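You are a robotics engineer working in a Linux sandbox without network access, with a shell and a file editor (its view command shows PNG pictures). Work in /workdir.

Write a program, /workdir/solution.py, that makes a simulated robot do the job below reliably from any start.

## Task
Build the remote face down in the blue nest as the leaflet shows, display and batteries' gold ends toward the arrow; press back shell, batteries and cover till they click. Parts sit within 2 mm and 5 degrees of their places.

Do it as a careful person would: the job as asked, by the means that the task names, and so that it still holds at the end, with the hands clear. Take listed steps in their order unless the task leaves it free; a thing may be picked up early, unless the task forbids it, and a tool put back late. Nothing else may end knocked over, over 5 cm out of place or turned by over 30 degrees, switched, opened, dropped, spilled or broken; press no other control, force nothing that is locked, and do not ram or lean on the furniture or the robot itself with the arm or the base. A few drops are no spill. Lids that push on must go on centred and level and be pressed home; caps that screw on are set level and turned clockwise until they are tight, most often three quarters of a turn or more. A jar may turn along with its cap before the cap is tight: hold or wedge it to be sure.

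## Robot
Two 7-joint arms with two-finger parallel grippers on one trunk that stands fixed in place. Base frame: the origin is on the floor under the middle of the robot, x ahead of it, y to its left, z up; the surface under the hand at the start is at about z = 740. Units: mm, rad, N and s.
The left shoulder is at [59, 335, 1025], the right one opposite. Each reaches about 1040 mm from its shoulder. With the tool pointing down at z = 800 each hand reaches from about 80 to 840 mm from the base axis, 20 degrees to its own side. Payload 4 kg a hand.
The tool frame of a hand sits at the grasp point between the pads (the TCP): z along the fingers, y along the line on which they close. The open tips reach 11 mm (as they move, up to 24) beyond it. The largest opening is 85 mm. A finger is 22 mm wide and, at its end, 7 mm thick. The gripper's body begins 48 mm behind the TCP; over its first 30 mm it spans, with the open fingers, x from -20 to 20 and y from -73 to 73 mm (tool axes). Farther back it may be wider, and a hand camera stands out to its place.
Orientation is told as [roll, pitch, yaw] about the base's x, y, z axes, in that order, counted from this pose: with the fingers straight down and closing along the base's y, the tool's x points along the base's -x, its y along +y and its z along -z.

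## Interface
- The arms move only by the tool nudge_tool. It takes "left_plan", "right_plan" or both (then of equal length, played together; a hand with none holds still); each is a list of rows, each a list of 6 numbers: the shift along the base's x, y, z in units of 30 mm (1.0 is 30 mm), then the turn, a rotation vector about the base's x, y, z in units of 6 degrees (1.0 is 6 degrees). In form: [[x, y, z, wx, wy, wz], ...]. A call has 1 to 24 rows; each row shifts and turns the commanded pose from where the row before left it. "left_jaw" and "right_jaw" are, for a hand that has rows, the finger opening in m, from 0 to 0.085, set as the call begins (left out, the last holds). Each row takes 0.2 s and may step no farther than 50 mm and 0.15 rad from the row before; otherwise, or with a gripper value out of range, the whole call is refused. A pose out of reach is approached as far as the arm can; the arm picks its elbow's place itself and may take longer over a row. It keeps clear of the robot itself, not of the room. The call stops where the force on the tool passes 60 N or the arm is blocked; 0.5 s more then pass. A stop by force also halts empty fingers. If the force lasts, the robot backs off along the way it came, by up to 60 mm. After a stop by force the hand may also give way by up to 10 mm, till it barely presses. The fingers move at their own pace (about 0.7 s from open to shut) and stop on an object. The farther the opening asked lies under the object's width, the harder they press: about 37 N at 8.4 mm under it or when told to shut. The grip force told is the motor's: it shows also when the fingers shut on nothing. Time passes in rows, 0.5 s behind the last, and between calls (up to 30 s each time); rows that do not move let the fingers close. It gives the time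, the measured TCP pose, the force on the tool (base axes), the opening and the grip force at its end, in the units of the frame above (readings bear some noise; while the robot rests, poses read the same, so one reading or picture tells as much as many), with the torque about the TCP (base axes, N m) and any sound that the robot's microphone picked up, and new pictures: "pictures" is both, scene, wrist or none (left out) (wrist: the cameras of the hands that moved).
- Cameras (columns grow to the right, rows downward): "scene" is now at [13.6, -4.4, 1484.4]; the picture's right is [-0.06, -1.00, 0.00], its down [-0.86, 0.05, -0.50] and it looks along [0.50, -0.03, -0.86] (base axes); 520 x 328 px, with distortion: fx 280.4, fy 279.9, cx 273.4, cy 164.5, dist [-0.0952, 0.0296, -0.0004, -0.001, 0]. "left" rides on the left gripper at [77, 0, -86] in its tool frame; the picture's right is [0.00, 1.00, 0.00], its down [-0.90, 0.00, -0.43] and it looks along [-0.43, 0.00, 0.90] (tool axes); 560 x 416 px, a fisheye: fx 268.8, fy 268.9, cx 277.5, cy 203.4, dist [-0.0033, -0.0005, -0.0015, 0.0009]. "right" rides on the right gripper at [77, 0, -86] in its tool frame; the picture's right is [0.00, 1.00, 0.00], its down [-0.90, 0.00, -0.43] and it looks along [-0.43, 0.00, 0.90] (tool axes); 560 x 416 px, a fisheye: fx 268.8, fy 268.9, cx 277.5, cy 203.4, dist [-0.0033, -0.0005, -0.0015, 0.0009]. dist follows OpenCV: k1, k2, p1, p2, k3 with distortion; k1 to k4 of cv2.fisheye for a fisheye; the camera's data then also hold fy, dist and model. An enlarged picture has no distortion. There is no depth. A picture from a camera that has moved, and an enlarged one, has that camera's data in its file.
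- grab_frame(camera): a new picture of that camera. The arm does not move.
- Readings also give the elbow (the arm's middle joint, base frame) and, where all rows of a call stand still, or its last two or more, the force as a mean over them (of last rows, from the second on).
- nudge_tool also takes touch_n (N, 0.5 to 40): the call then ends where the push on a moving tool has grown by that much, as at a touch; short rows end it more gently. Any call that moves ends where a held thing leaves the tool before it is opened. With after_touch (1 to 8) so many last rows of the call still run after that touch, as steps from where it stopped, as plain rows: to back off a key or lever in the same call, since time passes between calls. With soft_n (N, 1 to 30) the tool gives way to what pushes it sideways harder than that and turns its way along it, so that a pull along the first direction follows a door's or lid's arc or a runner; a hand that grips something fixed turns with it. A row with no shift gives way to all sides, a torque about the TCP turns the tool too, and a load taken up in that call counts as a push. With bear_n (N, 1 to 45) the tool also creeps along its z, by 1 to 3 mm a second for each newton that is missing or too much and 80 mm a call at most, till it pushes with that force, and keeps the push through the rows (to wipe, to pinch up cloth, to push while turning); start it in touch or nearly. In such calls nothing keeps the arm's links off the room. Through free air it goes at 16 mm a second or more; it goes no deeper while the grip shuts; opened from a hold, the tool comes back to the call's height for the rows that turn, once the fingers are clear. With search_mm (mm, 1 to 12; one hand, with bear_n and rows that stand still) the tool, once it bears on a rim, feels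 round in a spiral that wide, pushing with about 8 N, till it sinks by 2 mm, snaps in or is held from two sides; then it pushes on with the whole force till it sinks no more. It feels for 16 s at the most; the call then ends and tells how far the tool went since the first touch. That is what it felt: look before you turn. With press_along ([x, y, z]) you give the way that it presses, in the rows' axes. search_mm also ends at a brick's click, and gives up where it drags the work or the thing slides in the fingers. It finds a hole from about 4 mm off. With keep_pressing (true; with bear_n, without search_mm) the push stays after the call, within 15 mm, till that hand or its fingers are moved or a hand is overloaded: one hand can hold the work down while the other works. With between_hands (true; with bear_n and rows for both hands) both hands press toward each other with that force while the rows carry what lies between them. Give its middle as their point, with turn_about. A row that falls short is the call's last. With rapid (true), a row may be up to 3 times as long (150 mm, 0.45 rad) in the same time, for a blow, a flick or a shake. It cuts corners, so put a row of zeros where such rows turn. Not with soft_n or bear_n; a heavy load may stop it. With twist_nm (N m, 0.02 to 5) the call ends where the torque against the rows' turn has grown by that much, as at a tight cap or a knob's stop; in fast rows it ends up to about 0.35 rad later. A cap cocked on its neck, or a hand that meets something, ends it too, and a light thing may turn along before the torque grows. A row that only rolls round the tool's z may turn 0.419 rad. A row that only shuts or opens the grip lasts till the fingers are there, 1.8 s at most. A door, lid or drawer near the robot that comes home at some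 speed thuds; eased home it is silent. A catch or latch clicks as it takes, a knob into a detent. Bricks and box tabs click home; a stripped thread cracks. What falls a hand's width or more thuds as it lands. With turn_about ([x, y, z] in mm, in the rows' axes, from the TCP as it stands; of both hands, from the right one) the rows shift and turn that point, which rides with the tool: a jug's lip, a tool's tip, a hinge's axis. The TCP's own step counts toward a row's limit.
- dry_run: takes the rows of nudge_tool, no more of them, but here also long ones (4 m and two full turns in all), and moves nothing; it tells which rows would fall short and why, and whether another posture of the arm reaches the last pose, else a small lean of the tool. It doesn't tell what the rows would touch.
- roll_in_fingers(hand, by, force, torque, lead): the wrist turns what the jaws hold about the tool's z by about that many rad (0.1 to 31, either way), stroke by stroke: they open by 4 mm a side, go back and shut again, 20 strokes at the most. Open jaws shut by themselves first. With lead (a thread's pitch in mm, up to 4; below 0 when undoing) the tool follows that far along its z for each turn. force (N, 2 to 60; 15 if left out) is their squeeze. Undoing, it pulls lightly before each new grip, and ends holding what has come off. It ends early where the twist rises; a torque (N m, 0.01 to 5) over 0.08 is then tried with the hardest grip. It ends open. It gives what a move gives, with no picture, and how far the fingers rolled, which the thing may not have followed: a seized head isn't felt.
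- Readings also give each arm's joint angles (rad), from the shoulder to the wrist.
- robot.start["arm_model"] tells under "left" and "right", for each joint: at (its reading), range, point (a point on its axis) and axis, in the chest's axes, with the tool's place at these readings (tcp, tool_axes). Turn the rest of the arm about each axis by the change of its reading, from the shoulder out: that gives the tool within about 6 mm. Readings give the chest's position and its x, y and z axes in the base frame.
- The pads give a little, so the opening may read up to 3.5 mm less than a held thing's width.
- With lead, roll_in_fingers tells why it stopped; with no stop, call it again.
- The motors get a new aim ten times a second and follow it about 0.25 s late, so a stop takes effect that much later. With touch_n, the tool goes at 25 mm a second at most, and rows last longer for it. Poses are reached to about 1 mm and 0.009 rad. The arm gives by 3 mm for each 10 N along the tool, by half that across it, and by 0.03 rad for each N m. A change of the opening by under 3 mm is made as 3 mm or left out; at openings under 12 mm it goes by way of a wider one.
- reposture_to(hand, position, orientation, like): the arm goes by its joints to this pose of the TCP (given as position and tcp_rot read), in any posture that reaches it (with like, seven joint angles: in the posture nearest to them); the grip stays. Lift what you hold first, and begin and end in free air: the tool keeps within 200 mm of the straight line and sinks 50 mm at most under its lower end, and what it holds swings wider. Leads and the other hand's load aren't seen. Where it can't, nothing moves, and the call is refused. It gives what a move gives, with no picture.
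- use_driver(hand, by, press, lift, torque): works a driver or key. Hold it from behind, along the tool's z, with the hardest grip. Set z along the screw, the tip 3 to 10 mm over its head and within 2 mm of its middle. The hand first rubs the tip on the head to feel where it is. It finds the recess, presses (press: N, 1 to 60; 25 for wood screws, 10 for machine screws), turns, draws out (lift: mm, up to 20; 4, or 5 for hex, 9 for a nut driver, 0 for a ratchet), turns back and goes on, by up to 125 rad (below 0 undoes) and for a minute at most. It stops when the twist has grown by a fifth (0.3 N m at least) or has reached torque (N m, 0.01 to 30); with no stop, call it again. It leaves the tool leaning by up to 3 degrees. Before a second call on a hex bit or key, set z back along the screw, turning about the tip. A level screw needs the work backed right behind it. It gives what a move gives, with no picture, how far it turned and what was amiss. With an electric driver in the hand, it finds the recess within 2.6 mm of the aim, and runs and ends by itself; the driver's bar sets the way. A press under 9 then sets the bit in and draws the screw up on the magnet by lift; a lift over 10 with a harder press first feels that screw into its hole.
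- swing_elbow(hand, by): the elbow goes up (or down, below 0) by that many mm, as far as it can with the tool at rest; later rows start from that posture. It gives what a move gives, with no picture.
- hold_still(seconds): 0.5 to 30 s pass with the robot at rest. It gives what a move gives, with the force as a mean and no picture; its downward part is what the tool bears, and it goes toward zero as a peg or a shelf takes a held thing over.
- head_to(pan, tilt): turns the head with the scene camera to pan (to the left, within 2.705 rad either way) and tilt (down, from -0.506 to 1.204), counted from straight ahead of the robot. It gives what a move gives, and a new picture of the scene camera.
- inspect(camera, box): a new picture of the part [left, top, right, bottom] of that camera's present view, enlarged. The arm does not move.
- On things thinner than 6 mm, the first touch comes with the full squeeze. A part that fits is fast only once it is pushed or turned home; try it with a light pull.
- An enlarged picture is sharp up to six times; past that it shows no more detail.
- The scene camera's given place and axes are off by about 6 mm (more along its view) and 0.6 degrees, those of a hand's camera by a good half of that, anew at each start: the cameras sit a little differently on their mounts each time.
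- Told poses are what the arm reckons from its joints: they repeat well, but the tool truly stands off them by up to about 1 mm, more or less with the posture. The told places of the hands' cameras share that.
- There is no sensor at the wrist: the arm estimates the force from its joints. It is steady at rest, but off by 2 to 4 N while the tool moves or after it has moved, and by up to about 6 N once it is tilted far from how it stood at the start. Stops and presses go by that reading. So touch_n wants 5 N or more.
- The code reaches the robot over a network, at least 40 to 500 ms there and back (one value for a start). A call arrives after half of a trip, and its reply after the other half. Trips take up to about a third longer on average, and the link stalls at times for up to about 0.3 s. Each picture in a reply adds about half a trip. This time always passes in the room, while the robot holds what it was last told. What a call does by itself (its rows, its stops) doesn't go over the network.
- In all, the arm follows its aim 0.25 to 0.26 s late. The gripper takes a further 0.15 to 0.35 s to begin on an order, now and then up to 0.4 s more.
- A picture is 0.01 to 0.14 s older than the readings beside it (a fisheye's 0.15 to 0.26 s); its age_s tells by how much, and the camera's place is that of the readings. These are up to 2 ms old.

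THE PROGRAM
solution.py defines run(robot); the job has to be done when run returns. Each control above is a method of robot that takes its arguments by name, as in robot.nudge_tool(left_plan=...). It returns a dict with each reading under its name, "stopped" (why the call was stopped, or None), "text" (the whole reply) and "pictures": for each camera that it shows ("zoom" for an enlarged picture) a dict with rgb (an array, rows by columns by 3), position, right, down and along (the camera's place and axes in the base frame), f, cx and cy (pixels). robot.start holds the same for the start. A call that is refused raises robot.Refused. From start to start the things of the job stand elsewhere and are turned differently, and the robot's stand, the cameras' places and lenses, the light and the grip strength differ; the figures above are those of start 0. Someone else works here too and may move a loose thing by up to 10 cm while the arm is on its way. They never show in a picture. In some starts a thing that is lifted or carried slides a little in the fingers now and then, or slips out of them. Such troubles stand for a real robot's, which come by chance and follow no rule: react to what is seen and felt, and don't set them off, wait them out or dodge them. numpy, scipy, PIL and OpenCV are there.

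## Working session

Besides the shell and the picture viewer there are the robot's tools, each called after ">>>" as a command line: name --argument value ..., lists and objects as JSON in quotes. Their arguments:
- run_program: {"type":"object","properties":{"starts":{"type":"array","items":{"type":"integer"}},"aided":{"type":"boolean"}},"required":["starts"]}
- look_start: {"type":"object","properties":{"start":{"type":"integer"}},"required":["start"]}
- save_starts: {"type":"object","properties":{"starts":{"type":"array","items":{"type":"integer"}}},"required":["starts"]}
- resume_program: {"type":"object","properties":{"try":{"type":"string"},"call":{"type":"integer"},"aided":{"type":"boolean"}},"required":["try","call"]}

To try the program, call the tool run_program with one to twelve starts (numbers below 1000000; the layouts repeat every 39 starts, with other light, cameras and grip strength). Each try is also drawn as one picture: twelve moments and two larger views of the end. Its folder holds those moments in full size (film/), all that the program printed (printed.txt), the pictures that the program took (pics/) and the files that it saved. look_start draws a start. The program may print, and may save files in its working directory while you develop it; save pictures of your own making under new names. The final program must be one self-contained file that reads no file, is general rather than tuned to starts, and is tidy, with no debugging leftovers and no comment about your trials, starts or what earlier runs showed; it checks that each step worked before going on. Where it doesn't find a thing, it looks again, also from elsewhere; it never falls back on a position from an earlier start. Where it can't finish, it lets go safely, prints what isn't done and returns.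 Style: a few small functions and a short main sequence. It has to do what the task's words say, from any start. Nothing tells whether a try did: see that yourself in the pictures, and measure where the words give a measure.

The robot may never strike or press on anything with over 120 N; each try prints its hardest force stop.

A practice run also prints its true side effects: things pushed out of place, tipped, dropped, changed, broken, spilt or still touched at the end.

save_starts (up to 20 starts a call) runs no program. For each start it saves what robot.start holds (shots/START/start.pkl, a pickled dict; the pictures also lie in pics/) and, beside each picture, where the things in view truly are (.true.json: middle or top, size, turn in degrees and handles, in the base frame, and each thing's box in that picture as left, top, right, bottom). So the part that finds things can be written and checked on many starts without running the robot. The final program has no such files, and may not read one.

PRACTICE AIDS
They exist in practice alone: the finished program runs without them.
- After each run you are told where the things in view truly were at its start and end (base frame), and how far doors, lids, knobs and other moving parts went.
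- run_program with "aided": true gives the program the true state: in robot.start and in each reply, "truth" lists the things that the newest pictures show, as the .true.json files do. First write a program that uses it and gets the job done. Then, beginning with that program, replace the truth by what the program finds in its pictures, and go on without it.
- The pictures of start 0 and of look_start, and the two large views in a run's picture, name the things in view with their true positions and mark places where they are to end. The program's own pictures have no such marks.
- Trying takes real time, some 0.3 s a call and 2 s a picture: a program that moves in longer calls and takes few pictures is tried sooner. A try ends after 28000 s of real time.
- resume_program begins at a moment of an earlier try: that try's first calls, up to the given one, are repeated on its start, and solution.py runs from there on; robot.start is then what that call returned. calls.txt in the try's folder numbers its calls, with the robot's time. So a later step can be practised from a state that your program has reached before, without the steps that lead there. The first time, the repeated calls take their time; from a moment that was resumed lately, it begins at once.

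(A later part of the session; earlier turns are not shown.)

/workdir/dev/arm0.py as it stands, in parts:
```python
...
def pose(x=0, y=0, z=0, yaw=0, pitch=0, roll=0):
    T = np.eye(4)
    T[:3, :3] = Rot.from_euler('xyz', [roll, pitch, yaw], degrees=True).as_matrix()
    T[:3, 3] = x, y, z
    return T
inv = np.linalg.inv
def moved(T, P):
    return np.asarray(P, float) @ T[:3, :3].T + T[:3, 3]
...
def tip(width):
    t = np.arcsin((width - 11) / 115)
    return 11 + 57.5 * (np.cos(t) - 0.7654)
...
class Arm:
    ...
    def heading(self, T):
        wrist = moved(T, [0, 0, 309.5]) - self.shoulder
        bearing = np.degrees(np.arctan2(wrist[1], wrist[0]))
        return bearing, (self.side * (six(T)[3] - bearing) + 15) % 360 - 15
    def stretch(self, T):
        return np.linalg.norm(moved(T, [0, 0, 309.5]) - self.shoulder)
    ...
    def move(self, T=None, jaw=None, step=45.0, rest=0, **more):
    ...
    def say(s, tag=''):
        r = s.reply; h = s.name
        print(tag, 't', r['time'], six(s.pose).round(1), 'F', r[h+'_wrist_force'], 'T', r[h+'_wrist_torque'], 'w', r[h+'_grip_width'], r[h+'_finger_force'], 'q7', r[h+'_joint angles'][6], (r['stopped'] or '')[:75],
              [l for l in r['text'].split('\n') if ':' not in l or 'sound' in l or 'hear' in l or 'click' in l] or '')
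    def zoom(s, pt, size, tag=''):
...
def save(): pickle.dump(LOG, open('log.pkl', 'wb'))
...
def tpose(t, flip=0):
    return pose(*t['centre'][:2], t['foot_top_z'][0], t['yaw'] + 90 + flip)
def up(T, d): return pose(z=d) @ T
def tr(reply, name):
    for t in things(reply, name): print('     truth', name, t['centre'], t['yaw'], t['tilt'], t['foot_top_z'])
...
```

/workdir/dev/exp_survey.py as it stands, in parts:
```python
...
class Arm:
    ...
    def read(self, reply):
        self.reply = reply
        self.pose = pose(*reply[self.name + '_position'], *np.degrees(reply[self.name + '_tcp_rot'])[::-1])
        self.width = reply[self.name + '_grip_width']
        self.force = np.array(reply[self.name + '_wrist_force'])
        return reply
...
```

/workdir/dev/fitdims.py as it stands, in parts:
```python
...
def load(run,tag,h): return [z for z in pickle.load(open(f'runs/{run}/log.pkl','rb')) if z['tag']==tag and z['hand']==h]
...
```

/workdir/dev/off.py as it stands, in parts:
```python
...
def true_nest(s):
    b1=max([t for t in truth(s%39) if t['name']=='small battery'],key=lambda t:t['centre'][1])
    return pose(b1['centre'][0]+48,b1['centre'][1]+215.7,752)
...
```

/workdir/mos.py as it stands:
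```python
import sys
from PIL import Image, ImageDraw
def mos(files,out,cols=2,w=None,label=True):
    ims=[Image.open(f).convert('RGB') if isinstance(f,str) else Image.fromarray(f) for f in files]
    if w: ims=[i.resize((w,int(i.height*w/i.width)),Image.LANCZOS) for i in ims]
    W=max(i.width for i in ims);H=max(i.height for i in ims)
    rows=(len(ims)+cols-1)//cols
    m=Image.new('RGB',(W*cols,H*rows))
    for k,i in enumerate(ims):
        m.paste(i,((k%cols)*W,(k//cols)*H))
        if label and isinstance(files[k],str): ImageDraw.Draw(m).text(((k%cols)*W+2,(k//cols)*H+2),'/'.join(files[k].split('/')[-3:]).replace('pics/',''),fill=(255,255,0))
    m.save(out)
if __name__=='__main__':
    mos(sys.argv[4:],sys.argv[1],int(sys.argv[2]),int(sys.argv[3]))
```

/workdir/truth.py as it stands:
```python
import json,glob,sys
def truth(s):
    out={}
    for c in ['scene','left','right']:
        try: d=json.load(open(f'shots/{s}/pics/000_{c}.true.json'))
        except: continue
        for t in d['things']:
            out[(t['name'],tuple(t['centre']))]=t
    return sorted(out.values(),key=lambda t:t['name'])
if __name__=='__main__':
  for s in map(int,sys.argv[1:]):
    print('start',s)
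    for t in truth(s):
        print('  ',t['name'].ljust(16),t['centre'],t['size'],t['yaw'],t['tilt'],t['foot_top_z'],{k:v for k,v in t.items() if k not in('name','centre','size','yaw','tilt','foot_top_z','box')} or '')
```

View /tmp/m.png

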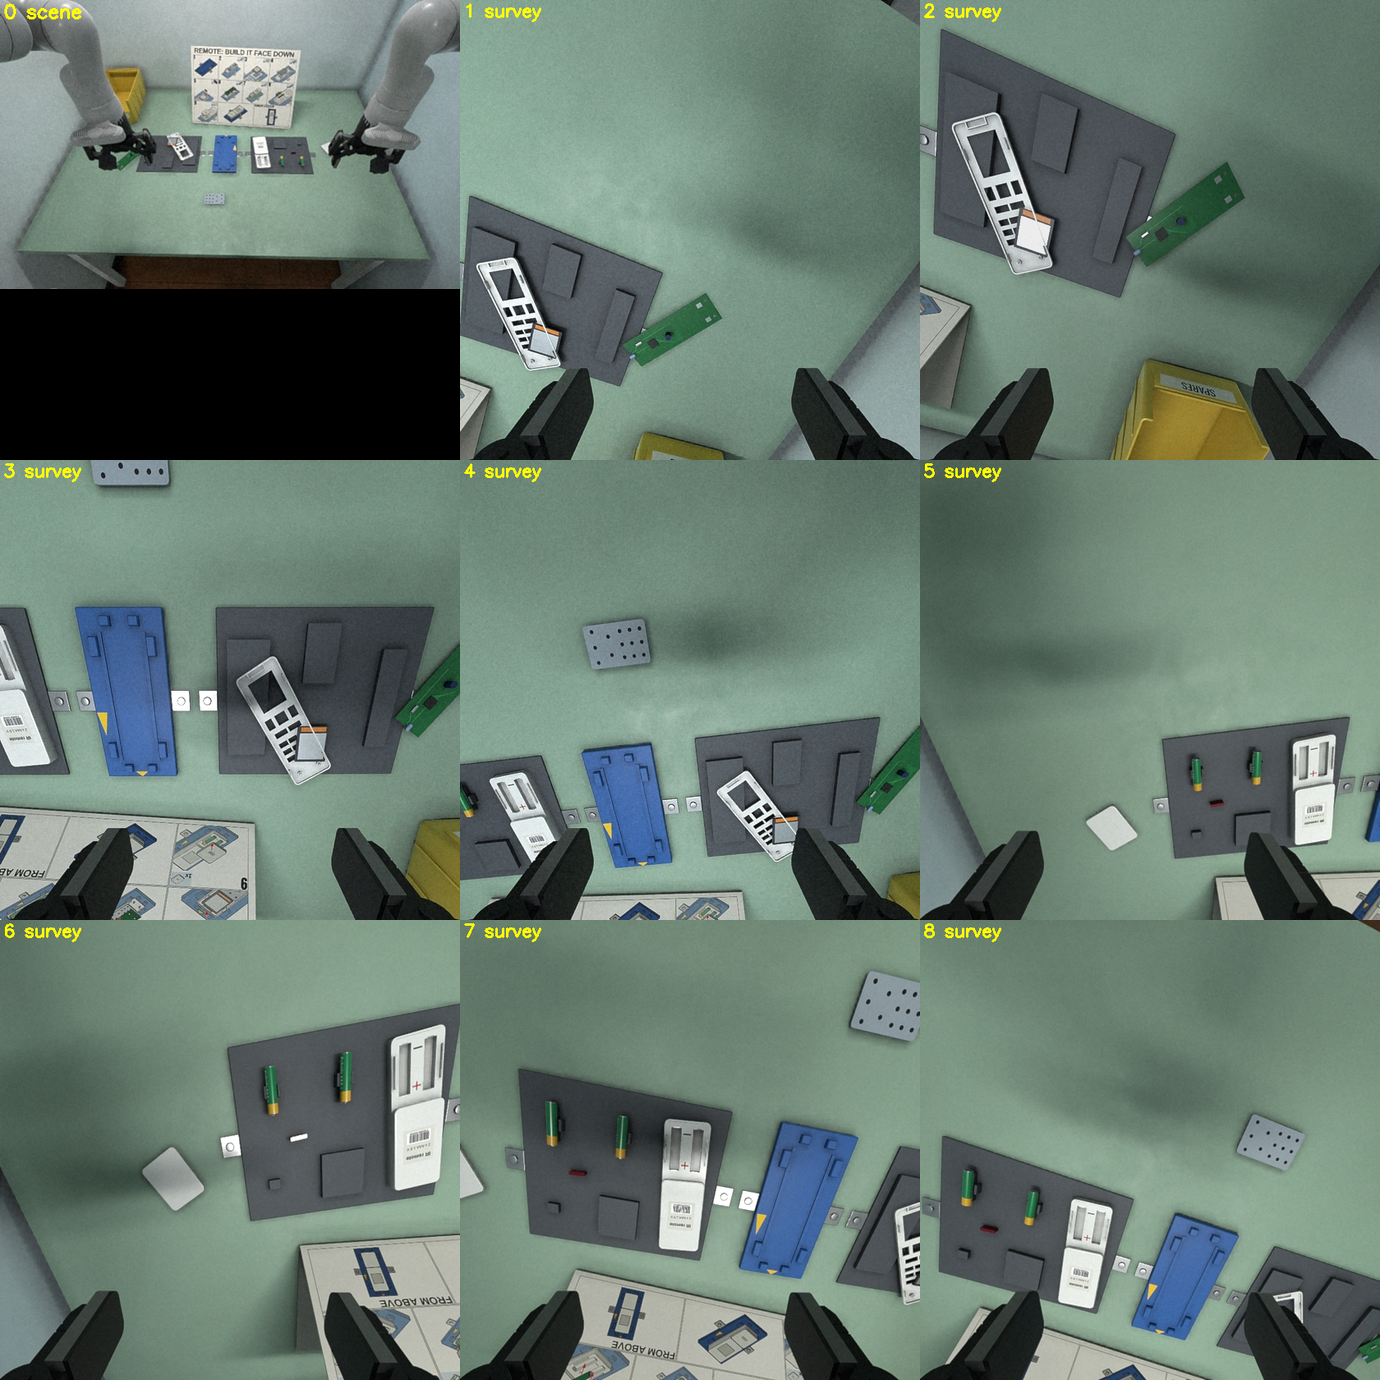

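```bash
cd /workdir && cat > /tmp/lay.py <<'E'
exec(open('/workdir/dev/off.py').read())
print('lay nest | front | display | keypad | ir | board | back | cover  (dx,dy,yaw,[tilt],foot-740)')
for s in range(39):
    N=true_nest(s); T={t['name']:t for t in truth(s)}
    def f(n):
        if n not in T: return '--'
        t=T[n]; return f"{t['centre'][0]-N[0,3]:.0f},{t['centre'][1]-N[1,3]:.0f},{(t['yaw']+90+180)%360-180:.0f}"+(f" T{t['tilt']}" if t['tilt']>2 else '')+f" z{t['foot_top_z'][0]-740:.0f}"
    print(s,f'{N[0,3]:.0f},{N[1,3]:.0f}','|',' | '.join(f(n) for n in ['front shell','display','rubber keypad','infrared window','circuit board','back shell','battery cover']))
E
python /tmp/lay.py
```

```text
lay nest | front | display | keypad | ir | board | back | cover  (dx,dy,yaw,[tilt],foot-740)
0 675,60 | 28,182,-148 z12 | 50,215,0 z12 | -209,28,-90 z0 | 1,-265,4 z4 | -22,369,-35 T3 z0 | -1,-140,5 z4 | 27,-415,-153 z0
1 625,60 | -27,153,2 z12 | 50,216,1 z12 | -6,20,-54 T3 z10 | 15,-295,-9 z4 | -129,-17,102 z0 | 0,-135,0 z4 | 118,-288,75 T4 z0
2 625,10 | -147,110,-73 z0 | 49,211,6 z12 | 53,391,10 z0 | 72,-264,8 z4 | 37,77,2 z4 | -156,-120,8 z0 | -150,-348,-46 z0
3 625,110 | -43,157,-53 z12 | 54,215,4 z12 | -150,125,83 z0 | -16,-249,-2 z4 | -74,322,-139 z4 | -129,-75,-17 z0 | -101,-383,-97 z0
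4 625,60 | 34,111,-18 z12 | 49,215,-7 z12 | -101,308,-169 T6 z0 | 14,-283,8 z4 | 15,388,-135 T9 z0 | -96,-84,139 z0 | -124,-291,97 z0
5 675,-90 | -44,422,172 z0 | 50,215,0 z12 | 11,2,-53 z12 | 24,-267,-4 z4 | -50,240,-31 T8 z4 | -186,21,114 z0 | 31,-188,136 T8 z4
6 675,10 | -8,67,81 z12 | 51,213,-12 z12 | 95,410,19 z0 | 3,-265,17 z4 | -211,185,88 z0 | -169,-27,-129 z0 | 11,-145,-22 z4
7 625,60 | 32,186,-96 z12 | 50,215,0 z12 | 14,-73,-5 T8 z0 | 66,-300,30 z4 | 63,405,150 z0 | -215,-245,-97 z0 | -165,12,99 z0
8 625,60 | 0,135,0 z12 | 50,216,0 T12 z11 | -213,101,-4 z0 | -1,-274,-14 z4 | 17,246,-180 T12 z4 | -57,-118,169 z4 | 162,-325,163 z0
9 625,10 | 30,131,-15 z12 | 25,210,2 T17 z3 | -43,412,173 z0 | 3,-260,-31 z4 | 105,262,2 T3 z0 | -162,-130,154 z0 | 92,-113,130 T5 z0
10 675,60 | 66,87,-103 z12 | 50,215,0 z12 | -152,-60,-82 z0 | 16,-273,-9 z4 | -35,269,111 z12 | 35,-83,174 z4 | 22,-194,-89 T8 z4
11 625,60 | -203,4,34 z0 | 50,215,0 z12 | -91,199,-90 T25 z-1 | 15,-300,3 z4 | 43,235,129 z12 | -87,-134,157 z4 | 17,-3,61 z12
12 625,60 | 47,-179,115 T5 z4 | 50,215,0 z12 | -15,53,-8 T17 z1 | 6,-305,-27 z4 | -52,321,-165 T15 z4 | -134,-135,-178 z0 | -246,-260,4 z0
13 675,60 | 36,111,-154 z12 | 47,212,-9 z12 | -96,128,85 T12 z-1 | -49,-253,-15 z4 | -128,255,6 z0 | -144,-63,-40 z0 | 3,-428,-37 z0
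14 725,110 | -233,177,107 z0 | 50,215,0 z12 | -162,43,-31 z0 | -4,-251,4 z4 | 19,199,-151 z12 | -194,-176,-58 z0 | 4,52,141 T5 z6
15 675,10 | 57,279,-61 T4 z9 | 57,220,7 z12 | -41,115,-174 z12 | 24,-273,-33 z4 | -187,223,-133 z0 | -175,35,10 z0 | -169,-221,-39 z0
16 625,110 | 46,184,-49 z12 | 50,215,0 z12 | -24,-22,-106 T3 z10 | -3,-263,-8 z4 | -102,290,71 T5 z0 | 0,-135,0 z4 | -186,-354,-19 z0
17 625,-40 | 97,131,-84 T14 z0 | 53,240,4 T16 z3 | 19,16,-87 T3 z10 | 27,-279,-18 z4 | -83,191,60 T9 z0 | -195,-290,-86 z0 | 110,-317,71 T5 z0
18 675,110 | -108,69,-130 T5 z0 | 43,212,-1 z12 | 76,179,-138 T17 z-1 | 17,-269,-12 z4 | -35,395,-135 z0 | -28,-395,-109 z0 | -92,-95,-86 T4 z0
19 675,10 | 30,81,75 z12 | 50,215,0 z12 | -155,347,85 z0 | 23,-275,5 z4 | 67,306,-44 T12 z0 | -188,26,90 z0 | 50,-119,-28 z4
20 725,60 | 2,96,-166 T12 z0 | 50,215,0 z12 | -128,143,-79 z0 | -42,-161,20 z4 | -43,317,138 T10 z0 | -120,-75,162 z0 | -125,-299,37 T3 z0
21 625,60 | 0,135,0 z12 | 54,214,6 z12 | 104,289,-165 T6 z-1 | -5,-296,9 z4 | -35,65,-173 T5 z6 | -216,-56,165 z0 | -143,-331,-78 z0
22 675,110 | -121,53,-161 T14 z0 | 31,216,-10 T20 z3 | 44,141,-85 z12 | -- | -123,279,-180 T5 z0 | -54,-97,-169 z4 | 219,-254,-82 z0
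23 625,-40 | -148,2,85 z0 | 50,215,0 z12 | 99,398,82 z0 | -20,-250,24 z4 | 65,259,76 z12 | -218,-368,162 z0 | -15,28,-64 T6 z8
24 675,110 | -56,369,176 T8 z0 | 50,215,0 z12 | -150,243,-119 z0 | 19,-288,12 z4 | 13,193,-73 z12 | -100,-101,-8 T3 z0 | -3,5,66 z12
25 675,10 | -82,280,-149 T7 z0 | 50,215,0 z12 | -178,40,-18 z0 | 35,-282,-4 T90 z4 | 97,304,-118 T4 z0 | -190,-232,101 z0 | -183,-74,38 z0
26 625,160 | -175,49,52 z0 | 51,219,-3 z12 | -122,182,-123 T4 z0 | 5,-258,12 z4 | 22,307,-18 z12 | 15,-108,10 z4 | 105,-417,116 z0
27 625,160 | -141,-5,128 T5 z0 | 19,208,8 T15 z3 | 14,363,-12 T6 z0 | -11,-258,8 z4 | 108,264,89 T6 z0 | 0,-135,0 z4 | 69,26,-91 z10
28 625,10 | -39,193,-153 z11 | 50,215,0 z12 | -118,26,-65 T12 z-1 | 63,-274,-11 z4 | -27,323,-34 T10 z0 | 65,-125,123 z4 | -57,-360,19 T4 z0
29 675,110 | 2,34,98 z12 | 50,215,0 z12 | -110,214,-31 T11 z-1 | -37,-158,1 z4 | 32,286,149 z12 | -134,29,-87 z0 | 111,-311,-149 T4 z0
30 625,60 | -145,190,-122 z0 | 50,215,0 z12 | -169,-39,144 z0 | -1,-285,-19 z4 | -10,372,102 T5 z0 | 0,-135,0 z4 | -122,-223,114 T4 z0
31 625,10 | -21,83,179 z4 | 50,215,0 z12 | -89,250,-86 T23 z-2 | 13,-259,22 z4 | 117,328,165 z0 | -87,-93,-170 T4 z0 | 112,-43,79 T12 z0
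32 675,110 | 22,207,0 z12 | 50,215,0 z12 | -87,56,10 T22 z-2 | -50,-183,-9 z4 | -242,110,-119 z0 | -15,-94,13 z3 | -197,-228,-15 z0
33 725,110 | 48,101,-24 T11 z0 | 44,215,-8 z12 | -106,157,56 T6 z-1 | -32,-179,28 z4 | -23,438,-145 z0 | -113,-342,176 T4 z0 | -179,-43,-159 z0
34 675,160 | -166,38,-2 T4 z0 | 50,215,0 z12 | -205,210,-47 z0 | 34,-287,28 z4 | 80,315,-16 T11 z0 | 40,-120,31 z4 | -201,-345,3 z0
35 625,160 | 3,108,-134 z12 | 50,215,0 z12 | -192,25,-155 z0 | -56,-259,-6 z4 | 65,309,-53 T16 z4 | -61,-150,11 z4 | 83,-418,111 z0
36 625,60 | 62,67,-169 T9 z0 | 42,213,-4 z12 | -233,227,-31 z0 | 25,-292,-16 z4 | -31,262,-101 z12 | -221,-264,-82 z0 | -174,-39,177 z0
37 675,160 | -53,155,-92 z12 | 45,219,9 z12 | -161,-18,-68 z0 | -4,-277,4 z4 | -12,422,2 z0 | -63,-158,-176 z4 | 19,-54,156 T13 z0
38 625,60 | -149,104,87 z0 | 48,215,1 z12 | -62,66,-161 T12 z-1 | 20,-296,-15 z4 | 87,337,-127 T6 z0 | -86,-75,-12 T3 z0 | -208,-210,-146 z0
```

```bash
cd /workdir && cat > dev/exp_lift.py <<'E'
def run(robot):
    L = Arm(robot, 'left')
    S = robot.start
    a = L
    try:
        H = pose(400, 270, 1020, 10)
        a.read(robot.reposture_to(hand=a.name, position=H[:3, 3].tolist(), orientation=[0, 0, np.radians(10)], like=[-0.2, 0.25, -0.6, 1.8, 0.15, 1.2, 2.5])); a.aim = H
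        o = robot.grab_frame(camera='scene')
        al = {t['name']: t for t in S['truth'] + o['truth']}
        d = al['display']; f = al['front shell']; b = al['circuit board']
        name = 'front shell' if np.linalg.norm(np.subtract(f['centre'], d['centre'])[:2]) < np.linalg.norm(np.subtract(b['centre'], d['centre'])[:2]) else 'circuit board'
        P = tpose(al[name]); D = np.array(d['centre'], float)
        rel = moved(inv(P), D)
        print(name, 'display in its frame', rel)
        if name == 'front shell':
            W = 50.6; G = pose(-np.sign(rel[0]) * max(0, 45 - abs(rel[0])), 0, 0.3 + tip(W)); sq = 4
        else:
            W = 8; G = pose(4.56, 0, 6 + tip(W)); sq = 8
        if not 12 < a.heading(P @ G)[1] < 315: G = G @ pose(yaw=180)
        print(a.heading(P @ G), a.stretch(P @ G))
        a.move(up(P @ G, 70), jaw=W + 8, rest=2)
        a.zoom(D, 110, 'before')
        a.move(up(P @ G, 8), rest=2)
        a.move(P @ G, step=3, touch_n=6); a.say('down')
        a.move(jaw=max(0, W - sq), rest=5); a.say('shut')
        for h in (5, 15, 35):
            a.move(up(P @ G, h), step=1.5, rest=3); a.say('up')
            z = a.zoom(D + [0, 0, h], 150, f'up {h}'); tr(z, name); tr(z, 'display')
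        a.move(up(P @ G, 0), step=3, touch_n=6); a.move(jaw=W + 8, rest=4)
    finally: save()
E
cat dev/arm0.py dev/exp_lift.py > solution.py
```

```text
(no output)
```

>>> run_program --starts '[0,7,16,28,11,36]' --aided true

```text
start 0: the program ran to its end; ended at 33 s after 16 calls; force stops 0; side effects: none; picture: runs/022_start0/film.png
truly, at the start (base frame, mm): front shell middle [703.0, 242.0, 757.0], turned 122.0 degrees; rubber keypad middle [466.0, 88.0, 743.0], turned 180.0 degrees; display middle [725.0, 275.0, 754.0], turned -90.0 degrees; circuit board middle [653.0, 429.0, 750.0], turned -125.0 degrees; infrared window middle [676.0, -205.0, 749.0], turned -86.0 degrees; back shell middle [674.0, -80.0, 753.0], turned -85.0 degrees; small battery middle [627.0, -156.0, 757.0], turned -90.0 degrees; small battery middle [627.0, -231.0, 757.0], turned -90.0 degrees; battery cover middle [702.0, -355.0, 743.0], turned 117.0 degrees
truly, at the end (base frame, mm): front shell middle [703.0, 241.0, 757.0], turned 122.0 degrees; rubber keypad middle [466.0, 88.0, 743.0], turned 180.0 degrees; display middle [725.0, 274.0, 754.0], turned -90.0 degrees; circuit board middle [653.0, 429.0, 750.0], turned -125.0 degrees; infrared window middle [676.0, -205.0, 749.0], turned -86.0 degrees; back shell middle [674.0, -80.0, 753.0], turned -85.0 degrees; small battery middle [627.0, -156.0, 757.0], turned -90.0 degrees; small battery middle [627.0, -231.0, 757.0], turned -90.0 degrees; battery cover middle [702.0, -355.0, 743.0], turned 117.0 degrees; leaflet middle [926.0, -7.0, 873.0], turned -95.0 degrees; parts bin middle [955.0, 530.0, 802.0], turned -87.0 degrees
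front shell display in its frame [-36.14 -16.33   2.  ]
(np.float64(-8.298657099519904), np.float64(220.29865709951991)) 644.807896456225
down t 13.5 [ 694.9  237.6  773.4 -147.8   -0.2    0.1] F [1.3, 0.2, -0.6] T [-0.11, 0.08, 0.03] w 58.5 0.0 q7 -0.567  
shut t 15.9 [ 696.1  237.8  773.6 -147.8    0.     0. ] F [1.9, -0.4, 0.0] T [-0.06, 0.39, 0.14] w 50.3 18.0 q7 -0.569  
up t 18.1 [ 695.6  237.2  778.1 -147.8   -0.1   -0. ] F [2.3, 0.3, 0.0] T [-0.04, 0.19, 0.08] w 50.3 17.2 q7 -0.571  
     truth front shell [703.0, 242.0, 761.0] 122.0 1 [757.0, 766.0]
     truth display [725.0, 275.0, 759.0] -90.0 3 [756.0, 762.0]
up t 21.4 [ 695.4  237.3  788.3 -147.8   -0.1   -0. ] F [1.7, -0.1, 1.0] T [-0.04, 0.25, -0.04] w 50.3 17.3 q7 -0.572  
     truth front shell [702.0, 242.0, 772.0] 122.0 1 [767.0, 776.0]
     truth display [724.0, 275.0, 769.0] -90.0 3 [766.0, 773.0]
up t 26.1 [ 695.4  237.7  808.2 -147.8   -0.1   -0. ] F [3.5, -0.4, -1.8] T [-0.06, 0.56, 0.11] w 50.3 17.1 q7 -0.576  
     truth front shell [703.0, 242.0, 792.0] 122.0 1 [787.0, 796.0]
     truth display [724.0, 275.0, 789.0] -90.0 3 [786.0, 793.0]

start 7: the program ran to its end; ended at 32 s after 16 calls; force stops 0; side effects: none; picture: runs/022_start7/film.png
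truly, at the start (base frame, mm): front shell middle [657.0, 246.0, 756.0], turned 174.0 degrees; rubber keypad middle [639.0, -13.0, 747.0], turned -95.0 degrees; display middle [675.0, 275.0, 754.0], turned -90.0 degrees; circuit board middle [688.0, 465.0, 746.0], turned 60.0 degrees; infrared window middle [691.0, -240.0, 749.0], turned -60.0 degrees; back shell middle [410.0, -185.0, 749.0], turned 173.0 degrees; small battery middle [577.0, -156.0, 757.0], turned -90.0 degrees; small battery middle [577.0, -231.0, 757.0], turned -90.0 degrees; battery cover middle [460.0, 72.0, 743.0], turned 9.0 degrees; leaflet middle [884.0, -68.0, 873.0], turned -103.0 degrees
truly, at the end (base frame, mm): front shell middle [658.0, 246.0, 756.0], turned 174.0 degrees; rubber keypad middle [639.0, -13.0, 747.0], turned -95.0 degrees; display middle [676.0, 275.0, 754.0], turned -90.0 degrees; circuit board middle [688.0, 465.0, 746.0], turned 60.0 degrees; infrared window middle [691.0, -240.0, 749.0], turned -60.0 degrees; back shell middle [410.0, -185.0, 749.0], turned 173.0 degrees; small battery middle [577.0, -156.0, 757.0], turned -90.0 degrees; small battery middle [577.0, -231.0, 757.0], turned -90.0 degrees; battery cover middle [460.0, 72.0, 743.0], turned 9.0 degrees; leaflet middle [884.0, -68.0, 873.0], turned -103.0 degrees; parts bin middle [905.0, 530.0, 802.0], turned -87.0 degrees
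front shell display in its frame [-30.72  14.87   2.  ]
(np.float64(-9.363801187744784), np.float64(273.3638011877448)) 606.3085811922858
down t 14.3 [655.4 231.9 773.1 -96.   -0.1  -0.1] F [-0.4, -1.3, -0.6] T [0.01, -0.11, 0.07] w 58.5 0.1 q7 -1.365  
shut t 16.8 [655.4 231.9 773.6 -96.    0.   -0.1] F [-0.1, -1.9, -0.7] T [0.09, -0.09, 0.11] w 50.7 17.8 q7 -1.365  
up t 18.9 [655.2 232.  777.7 -96.    0.   -0.1] F [-0.1, -0.1, -2.3] T [-0.14, -0.11, 0.04] w 50.7 18.2 q7 -1.367  
     truth front shell [657.0, 246.0, 761.0] 174.0 1 [756.0, 765.0]
     truth display [675.0, 275.0, 759.0] -90.0 1 [756.0, 761.0]
up t 21.8 [655.4 232.2 788.3 -96.    0.   -0.1] F [0.3, -1.4, -1.8] T [0.27, 0.05, 0.06] w 50.7 17.5 q7 -1.37  
     truth front shell [657.0, 246.0, 771.0] 174.0 1 [767.0, 776.0]
     truth display [675.0, 275.0, 769.0] -90.0 1 [766.0, 772.0]
up t 26.2 [655.7 232.1 808.7 -96.    0.   -0.1] F [0.0, -1.8, -2.2] T [0.32, -0.1, -0.03] w 50.7 17.6 q7 -1.379  
     truth front shell [657.0, 246.0, 792.0] 174.0 1 [787.0, 796.0]
     truth display [675.0, 275.0, 790.0] -90.0 1 [787.0, 792.0]

start 16: the program ran to its end; ended at 27 s after 15 calls; force stops 0; side effects: none; picture: runs/022_start16/film.png
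truly, at the start (base frame, mm): front shell middle [671.0, 294.0, 756.0], turned -139.0 degrees; rubber keypad middle [601.0, 88.0, 755.0], turned 164.0 degrees; display middle [675.0, 325.0, 754.0], turned -90.0 degrees; circuit board middle [523.0, 400.0, 750.0], turned -19.0 degrees; infrared window middle [622.0, -153.0, 749.0], turned -98.0 degrees; back shell middle [625.0, -25.0, 753.0], turned -90.0 degrees; small battery middle [577.0, -106.0, 757.0], turned -90.0 degrees; small battery middle [577.0, -181.0, 757.0], turned -90.0 degrees; battery cover middle [439.0, -244.0, 743.0], turned -109.0 degrees; leaflet middle [874.0, 153.0, 873.0], turned -84.0 degrees
truly, at the end (base frame, mm): front shell middle [672.0, 295.0, 756.0], turned -139.0 degrees; rubber keypad middle [601.0, 88.0, 755.0], turned 164.0 degrees; display middle [676.0, 326.0, 754.0], turned -90.0 degrees; circuit board middle [523.0, 400.0, 750.0], turned -19.0 degrees; infrared window middle [622.0, -153.0, 749.0], turned -98.0 degrees; back shell middle [625.0, -25.0, 753.0], turned -90.0 degrees; small battery middle [577.0, -106.0, 757.0], turned -90.0 degrees; small battery middle [577.0, -181.0, 757.0], turned -90.0 degrees; battery cover middle [439.0, -244.0, 743.0], turned -109.0 degrees; leaflet middle [874.0, 153.0, 873.0], turned -84.0 degrees; parts bin middle [905.0, 580.0, 802.0], turned -87.0 degrees
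front shell display in its frame [-20.77  23.36   2.  ]
(np.float64(-4.94911820588848), np.float64(135.94911820588848)) 631.8877575676796
down t 9.5 [687.2 275.6 773.4 131.    0.2   0.2] F [0.9, 0.9, 0.0] T [-0.08, 0.0, 0.06] w 58.4 0.1 q7 0.764  
shut t 12.1 [687.3 275.4 774.  131.    0.2   0.1] F [0.8, 1.0, 3.4] T [-0.17, 0.06, 0.01] w 50.9 18.7 q7 0.764  
up t 14.2 [686.8 275.4 777.8 131.    0.2   0.2] F [0.4, 1.2, -0.6] T [-0.09, -0.01, -0.1] w 50.9 18.5 q7 0.764  
     truth front shell [671.0, 294.0, 760.0] -139.0 1 [756.0, 765.0]
     truth display [675.0, 325.0, 758.0] -90.0 1 [756.0, 761.0]
up t 17.1 [687.1 275.6 788.1 131.    0.2   0.2] F [0.8, 1.9, -0.5] T [-0.34, 0.13, -0.06] w 50.9 19.0 q7 0.764  
     truth front shell [671.0, 294.0, 770.0] -139.0 1 [766.0, 775.0]
     truth display [675.0, 325.0, 768.0] -90.0 1 [765.0, 771.0]
up t 21.6 [686.8 275.5 808.1 131.    0.2   0.2] F [0.9, 1.1, 0.2] T [-0.22, 0.11, -0.23] w 50.9 18.5 q7 0.764  
     truth front shell [671.0, 294.0, 791.0] -139.0 1 [786.0, 795.0]
     truth display [675.0, 325.0, 789.0] -90.0 1 [786.0, 791.0]

start 28: the program ran to its end; ended at 28 s after 16 calls; force stops 0; side effects: none; picture: runs/022_start28/film.png
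truly, at the start (base frame, mm): front shell middle [586.0, 203.0, 757.0], turned 117.0 degrees; rubber keypad middle [507.0, 36.0, 749.0], turned -155.0 degrees; display middle [675.0, 225.0, 754.0], turned -90.0 degrees; circuit board middle [598.0, 333.0, 756.0], turned -124.0 degrees; infrared window middle [688.0, -264.0, 749.0], turned -101.0 degrees; back shell middle [690.0, -115.0, 753.0], turned 33.0 degrees; small battery middle [577.0, -206.0, 757.0], turned -90.0 degrees; small battery middle [577.0, -281.0, 757.0], turned -90.0 degrees; battery cover middle [568.0, -350.0, 745.0], turned -71.0 degrees
truly, at the end (base frame, mm): front shell middle [586.0, 202.0, 758.0], turned 117.0 degrees; rubber keypad middle [507.0, 36.0, 749.0], turned -155.0 degrees; display middle [675.0, 227.0, 754.0], turned -90.0 degrees; circuit board middle [598.0, 333.0, 756.0], turned -124.0 degrees; infrared window middle [688.0, -264.0, 749.0], turned -101.0 degrees; back shell middle [690.0, -115.0, 753.0], turned 33.0 degrees; small battery middle [577.0, -206.0, 757.0], turned -90.0 degrees; small battery middle [577.0, -281.0, 757.0], turned -90.0 degrees; battery cover middle [568.0, -350.0, 745.0], turned -71.0 degrees; leaflet middle [880.0, 35.0, 873.0], turned -94.0 degrees; parts bin middle [905.0, 480.0, 802.0], turned -87.0 degrees
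front shell display in its frame [-89.29  20.8    3.  ]
(np.float64(-13.573983649823555), np.float64(220.57398364982356)) 544.0847037266312
down t 11.8 [ 586.   203.   772.3 -153.2    0.     0.1] F [0.5, -0.4, 0.8] T [0.05, 0.1, 0.0] w 58.3 0.1 q7 -0.531  
shut t 14.2 [ 586.2  202.9  773.6 -153.2    0.1    0.1] F [-0.6, -1.0, 2.2] T [0.12, 0.03, -0.01] w 50.4 19.8 q7 -0.534  
up t 16.2 [ 585.6  203.3  777.1 -153.1    0.1    0.1] F [-0.1, 1.0, -0.1] T [-0.01, 0.01, -0.05] w 50.4 19.3 q7 -0.534  
     truth front shell [586.0, 203.0, 761.0] 117.0 2 [754.0, 768.0]
     truth display [675.0, 227.0, 754.0] -90.0 0 [752.0, 756.0]
up t 18.9 [ 586.   203.2  786.9 -153.1    0.1    0.1] F [-1.7, 0.4, -1.5] T [0.05, -0.23, -0.04] w 50.4 19.5 q7 -0.538  
     truth front shell [586.0, 204.0, 771.0] 117.0 2 [764.0, 778.0]
     truth display [675.0, 227.0, 754.0] -90.0 0 [752.0, 756.0]
up t 23.1 [ 586.4  203.2  807.6 -153.1    0.1    0.1] F [0.1, -0.2, -1.7] T [0.17, 0.07, -0.14] w 50.4 18.9 q7 -0.545  
     truth front shell [586.0, 203.0, 792.0] 117.0 2 [784.0, 799.0]
     truth display [675.0, 227.0, 754.0] -90.0 0 [752.0, 756.0]

start 11: the program ran to its end; ended at 26 s after 15 calls; force stops 0; side effects: none; picture: runs/022_start11/film.png
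truly, at the start (base frame, mm): front shell middle [422.0, 64.0, 744.0], turned -56.0 degrees; rubber keypad middle [534.0, 259.0, 750.0], turned -180.0 degrees; display middle [675.0, 275.0, 754.0], turned -90.0 degrees; circuit board middle [668.0, 295.0, 759.0], turned 39.0 degrees; infrared window middle [640.0, -240.0, 749.0], turned -87.0 degrees; back shell middle [538.0, -74.0, 753.0], turned 67.0 degrees; small battery middle [577.0, -156.0, 757.0], turned -90.0 degrees; small battery middle [577.0, -231.0, 757.0], turned -90.0 degrees; battery cover middle [642.0, 57.0, 755.0], turned -29.0 degrees
truly, at the end (base frame, mm): front shell middle [422.0, 64.0, 744.0], turned -56.0 degrees; rubber keypad middle [534.0, 259.0, 750.0], turned -180.0 degrees; display middle [675.0, 275.0, 754.0], turned -90.0 degrees; circuit board middle [668.0, 295.0, 759.0], turned 39.0 degrees; infrared window middle [640.0, -240.0, 749.0], turned -87.0 degrees; back shell middle [538.0, -74.0, 753.0], turned 67.0 degrees; small battery middle [577.0, -156.0, 757.0], turned -90.0 degrees; small battery middle [577.0, -231.0, 757.0], turned -90.0 degrees; battery cover middle [642.0, 57.0, 755.0], turned -29.0 degrees; leaflet middle [891.0, 57.0, 873.0], turned -99.0 degrees; parts bin middle [905.0, 530.0, 802.0], turned -87.0 degrees
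circuit board display in its frame [-19.95   7.15   2.  ]
(np.float64(-2.9757022000835867), np.float64(131.9757022000836)) 609.6368951534511
down t 9.6 [665.3 298.6 782.2 129.1   0.    0.1] F [-0.4, 0.3, 2.0] T [-0.23, -0.12, 0.21] w 15.5 0.1 q7 0.826  
shut t 12.0 [665.2 298.6 782.2 129.1   0.    0.1] F [-0.5, 0.2, 2.2] T [-0.24, -0.13, 0.24] w 8.1 34.0 q7 0.826  
up t 14.0 [665.  298.5 787.8 129.1   0.    0.1] F [0.1, 0.3, 2.6] T [-0.2, -0.09, 0.08] w 8.1 34.0 q7 0.826  
     truth circuit board [668.0, 295.0, 764.0] 39.0 0 [758.0, 771.0]
     truth display [674.0, 275.0, 760.0] -90.0 0 [757.0, 762.0]
up t 16.8 [664.9 298.5 797.4 129.1   0.    0.1] F [0.1, -0.4, 0.1] T [-0.01, -0.15, -0.03] w 8.1 33.5 q7 0.826  
     truth circuit board [668.0, 295.0, 774.0] 39.0 0 [767.0, 781.0]
     truth display [675.0, 275.0, 770.0] -90.0 0 [767.0, 772.0]
up t 21.0 [665.  298.6 817.7 129.1   0.    0.1] F [0.2, -0.4, 0.4] T [0.09, -0.11, -0.04] w 8.1 33.5 q7 0.826  
     truth circuit board [668.0, 295.0, 794.0] 39.0 0 [787.0, 800.0]
     truth display [675.0, 275.0, 789.0] -90.0 0 [787.0, 792.0]

start 36: the program ran to its end; ended at 29 s after 16 calls; force stops 0; side effects: none; picture: runs/022_start36/film.png
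truly, at the start (base frame, mm): front shell middle [687.0, 127.0, 750.0], turned 101.0 degrees; rubber keypad middle [392.0, 287.0, 743.0], turned -121.0 degrees; display middle [667.0, 273.0, 754.0], turned -94.0 degrees; circuit board middle [594.0, 322.0, 758.0], turned 169.0 degrees; infrared window middle [650.0, -232.0, 749.0], turned -106.0 degrees; back shell middle [404.0, -204.0, 749.0], turned -172.0 degrees; small battery middle [577.0, -156.0, 757.0], turned -90.0 degrees; small battery middle [577.0, -231.0, 757.0], turned -90.0 degrees; battery cover middle [451.0, 21.0, 743.0], turned 87.0 degrees
truly, at the end (base frame, mm): front shell middle [687.0, 127.0, 750.0], turned 101.0 degrees; rubber keypad middle [392.0, 287.0, 743.0], turned -121.0 degrees; display middle [667.0, 273.0, 754.0], turned -94.0 degrees; circuit board middle [594.0, 322.0, 758.0], turned 170.0 degrees; infrared window middle [650.0, -232.0, 749.0], turned -106.0 degrees; back shell middle [404.0, -204.0, 749.0], turned -172.0 degrees; small battery middle [577.0, -156.0, 757.0], turned -90.0 degrees; small battery middle [577.0, -231.0, 757.0], turned -90.0 degrees; battery cover middle [451.0, 21.0, 743.0], turned 87.0 degrees; parts bin middle [905.0, 530.0, 802.0], turned -87.0 degrees; leaflet middle [903.0, 81.0, 873.0], turned -94.0 degrees
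circuit board display in its frame [34.17 81.01  2.  ]
(np.float64(-1.3405818803025369), np.float64(260.3405818803026)) 537.464538147303
down t 12.7 [ 592.9  317.1  782.2 -101.     0.     0. ] F [0.7, 0.8, -0.4] T [-0.13, 0.03, 0.09] w 15.9 0.0 q7 -1.108  
shut t 15.0 [ 592.9  317.2  782.4 -101.     0.     0. ] F [0.8, 0.3, -0.1] T [-0.05, 0.05, 0.1] w 8.1 41.3 q7 -1.108  
up t 17.0 [ 593.   317.3  787.4 -101.     0.     0. ] F [1.7, 1.7, 1.1] T [-0.25, 0.12, -0.15] w 8.1 40.8 q7 -1.11  
     truth circuit board [594.0, 322.0, 763.0] 169.0 0 [757.0, 769.0]
     truth display [667.0, 273.0, 754.0] -94.0 0 [752.0, 756.0]
up t 19.6 [ 592.8  317.4  797.4 -101.     0.     0. ] F [1.2, 0.5, -0.1] T [-0.06, 0.09, -0.16] w 8.1 40.2 q7 -1.115  
     truth circuit board [594.0, 322.0, 773.0] 169.0 0 [767.0, 779.0]
     truth display [667.0, 273.0, 754.0] -94.0 0 [752.0, 756.0]
up t 23.7 [ 593.   317.3  817.3 -101.     0.     0. ] F [0.3, -0.3, -1.0] T [0.0, 0.03, -0.13] w 8.1 40.3 q7 -1.127  
     truth circuit board [594.0, 322.0, 793.0] 169.0 0 [787.0, 799.0]
     truth display [667.0, 273.0, 754.0] -94.0 0 [752.0, 756.0]
```

```bash
cd /workdir
python - <<'E'
import pickle,numpy as np,cv2,sys
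sys.path.insert(0,'/workdir')
from mos import mos
ims=[]
for s in (0,7,16,11):
    L=pickle.load(open(f'runs/022_start{s}/log.pkl','rb'))
    for i in (0,3):
        z=L[i]; ims.append(np.clip(z['rgb']*(235/np.percentile(z['rgb'],99.5)),0,255).astype(np.uint8))
mos(ims,'/tmp/m.png',4,400)
for r in ('007_start0','008_start14'):
    L=pickle.load(open(f'runs/{r}/log.pkl','rb')); print(type(L),len(L),[k for k in L[0]],[z.get('tag') for z in L])
E
```

```text
<class 'list'> 36 ['position', 'right', 'down', 'along', 'f', 'cx', 'cy', 'age_s', 'rgb', 'tag', 'hand', 'tcp', 'R', 'truth', 'jaw'] ['key', 'key', 'key', 'key', 'key', 'key', 'key', 'key', 'key', 'key', 'nest', 'nest', 'nest', 'nest', 'nest', 'nest', 'key', 'key', 'key', 'key', 'key', 'key', 'key', 'key', 'key', 'key', 'nest', 'nest', 'nest', 'nest', 'nest', 'nest', 'leaf', 'leaf', 'leaf', 'leaf']
<class 'list'> 45 ['position', 'right', 'down', 'along', 'f', 'cx', 'cy', 'age_s', 'rgb', 'tag', 'hand', 'tcp', 'R', 'truth', 'jaw'] ['key', 'key', 'front', 'front', 'front', 'front', 'display', 'display', 'back', 'back', 'back', 'back', 'key', 'key', 'front', 'front', 'front', 'front', 'display', 'back', 'back', 'back', 'back', 'key', 'key', 'front', 'front', 'front', 'front', 'display', 'back', 'back', 'back', 'back', 'key', 'key', 'front', 'front', 'front', 'front', 'display', 'back', 'back', 'back', 'back']
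```

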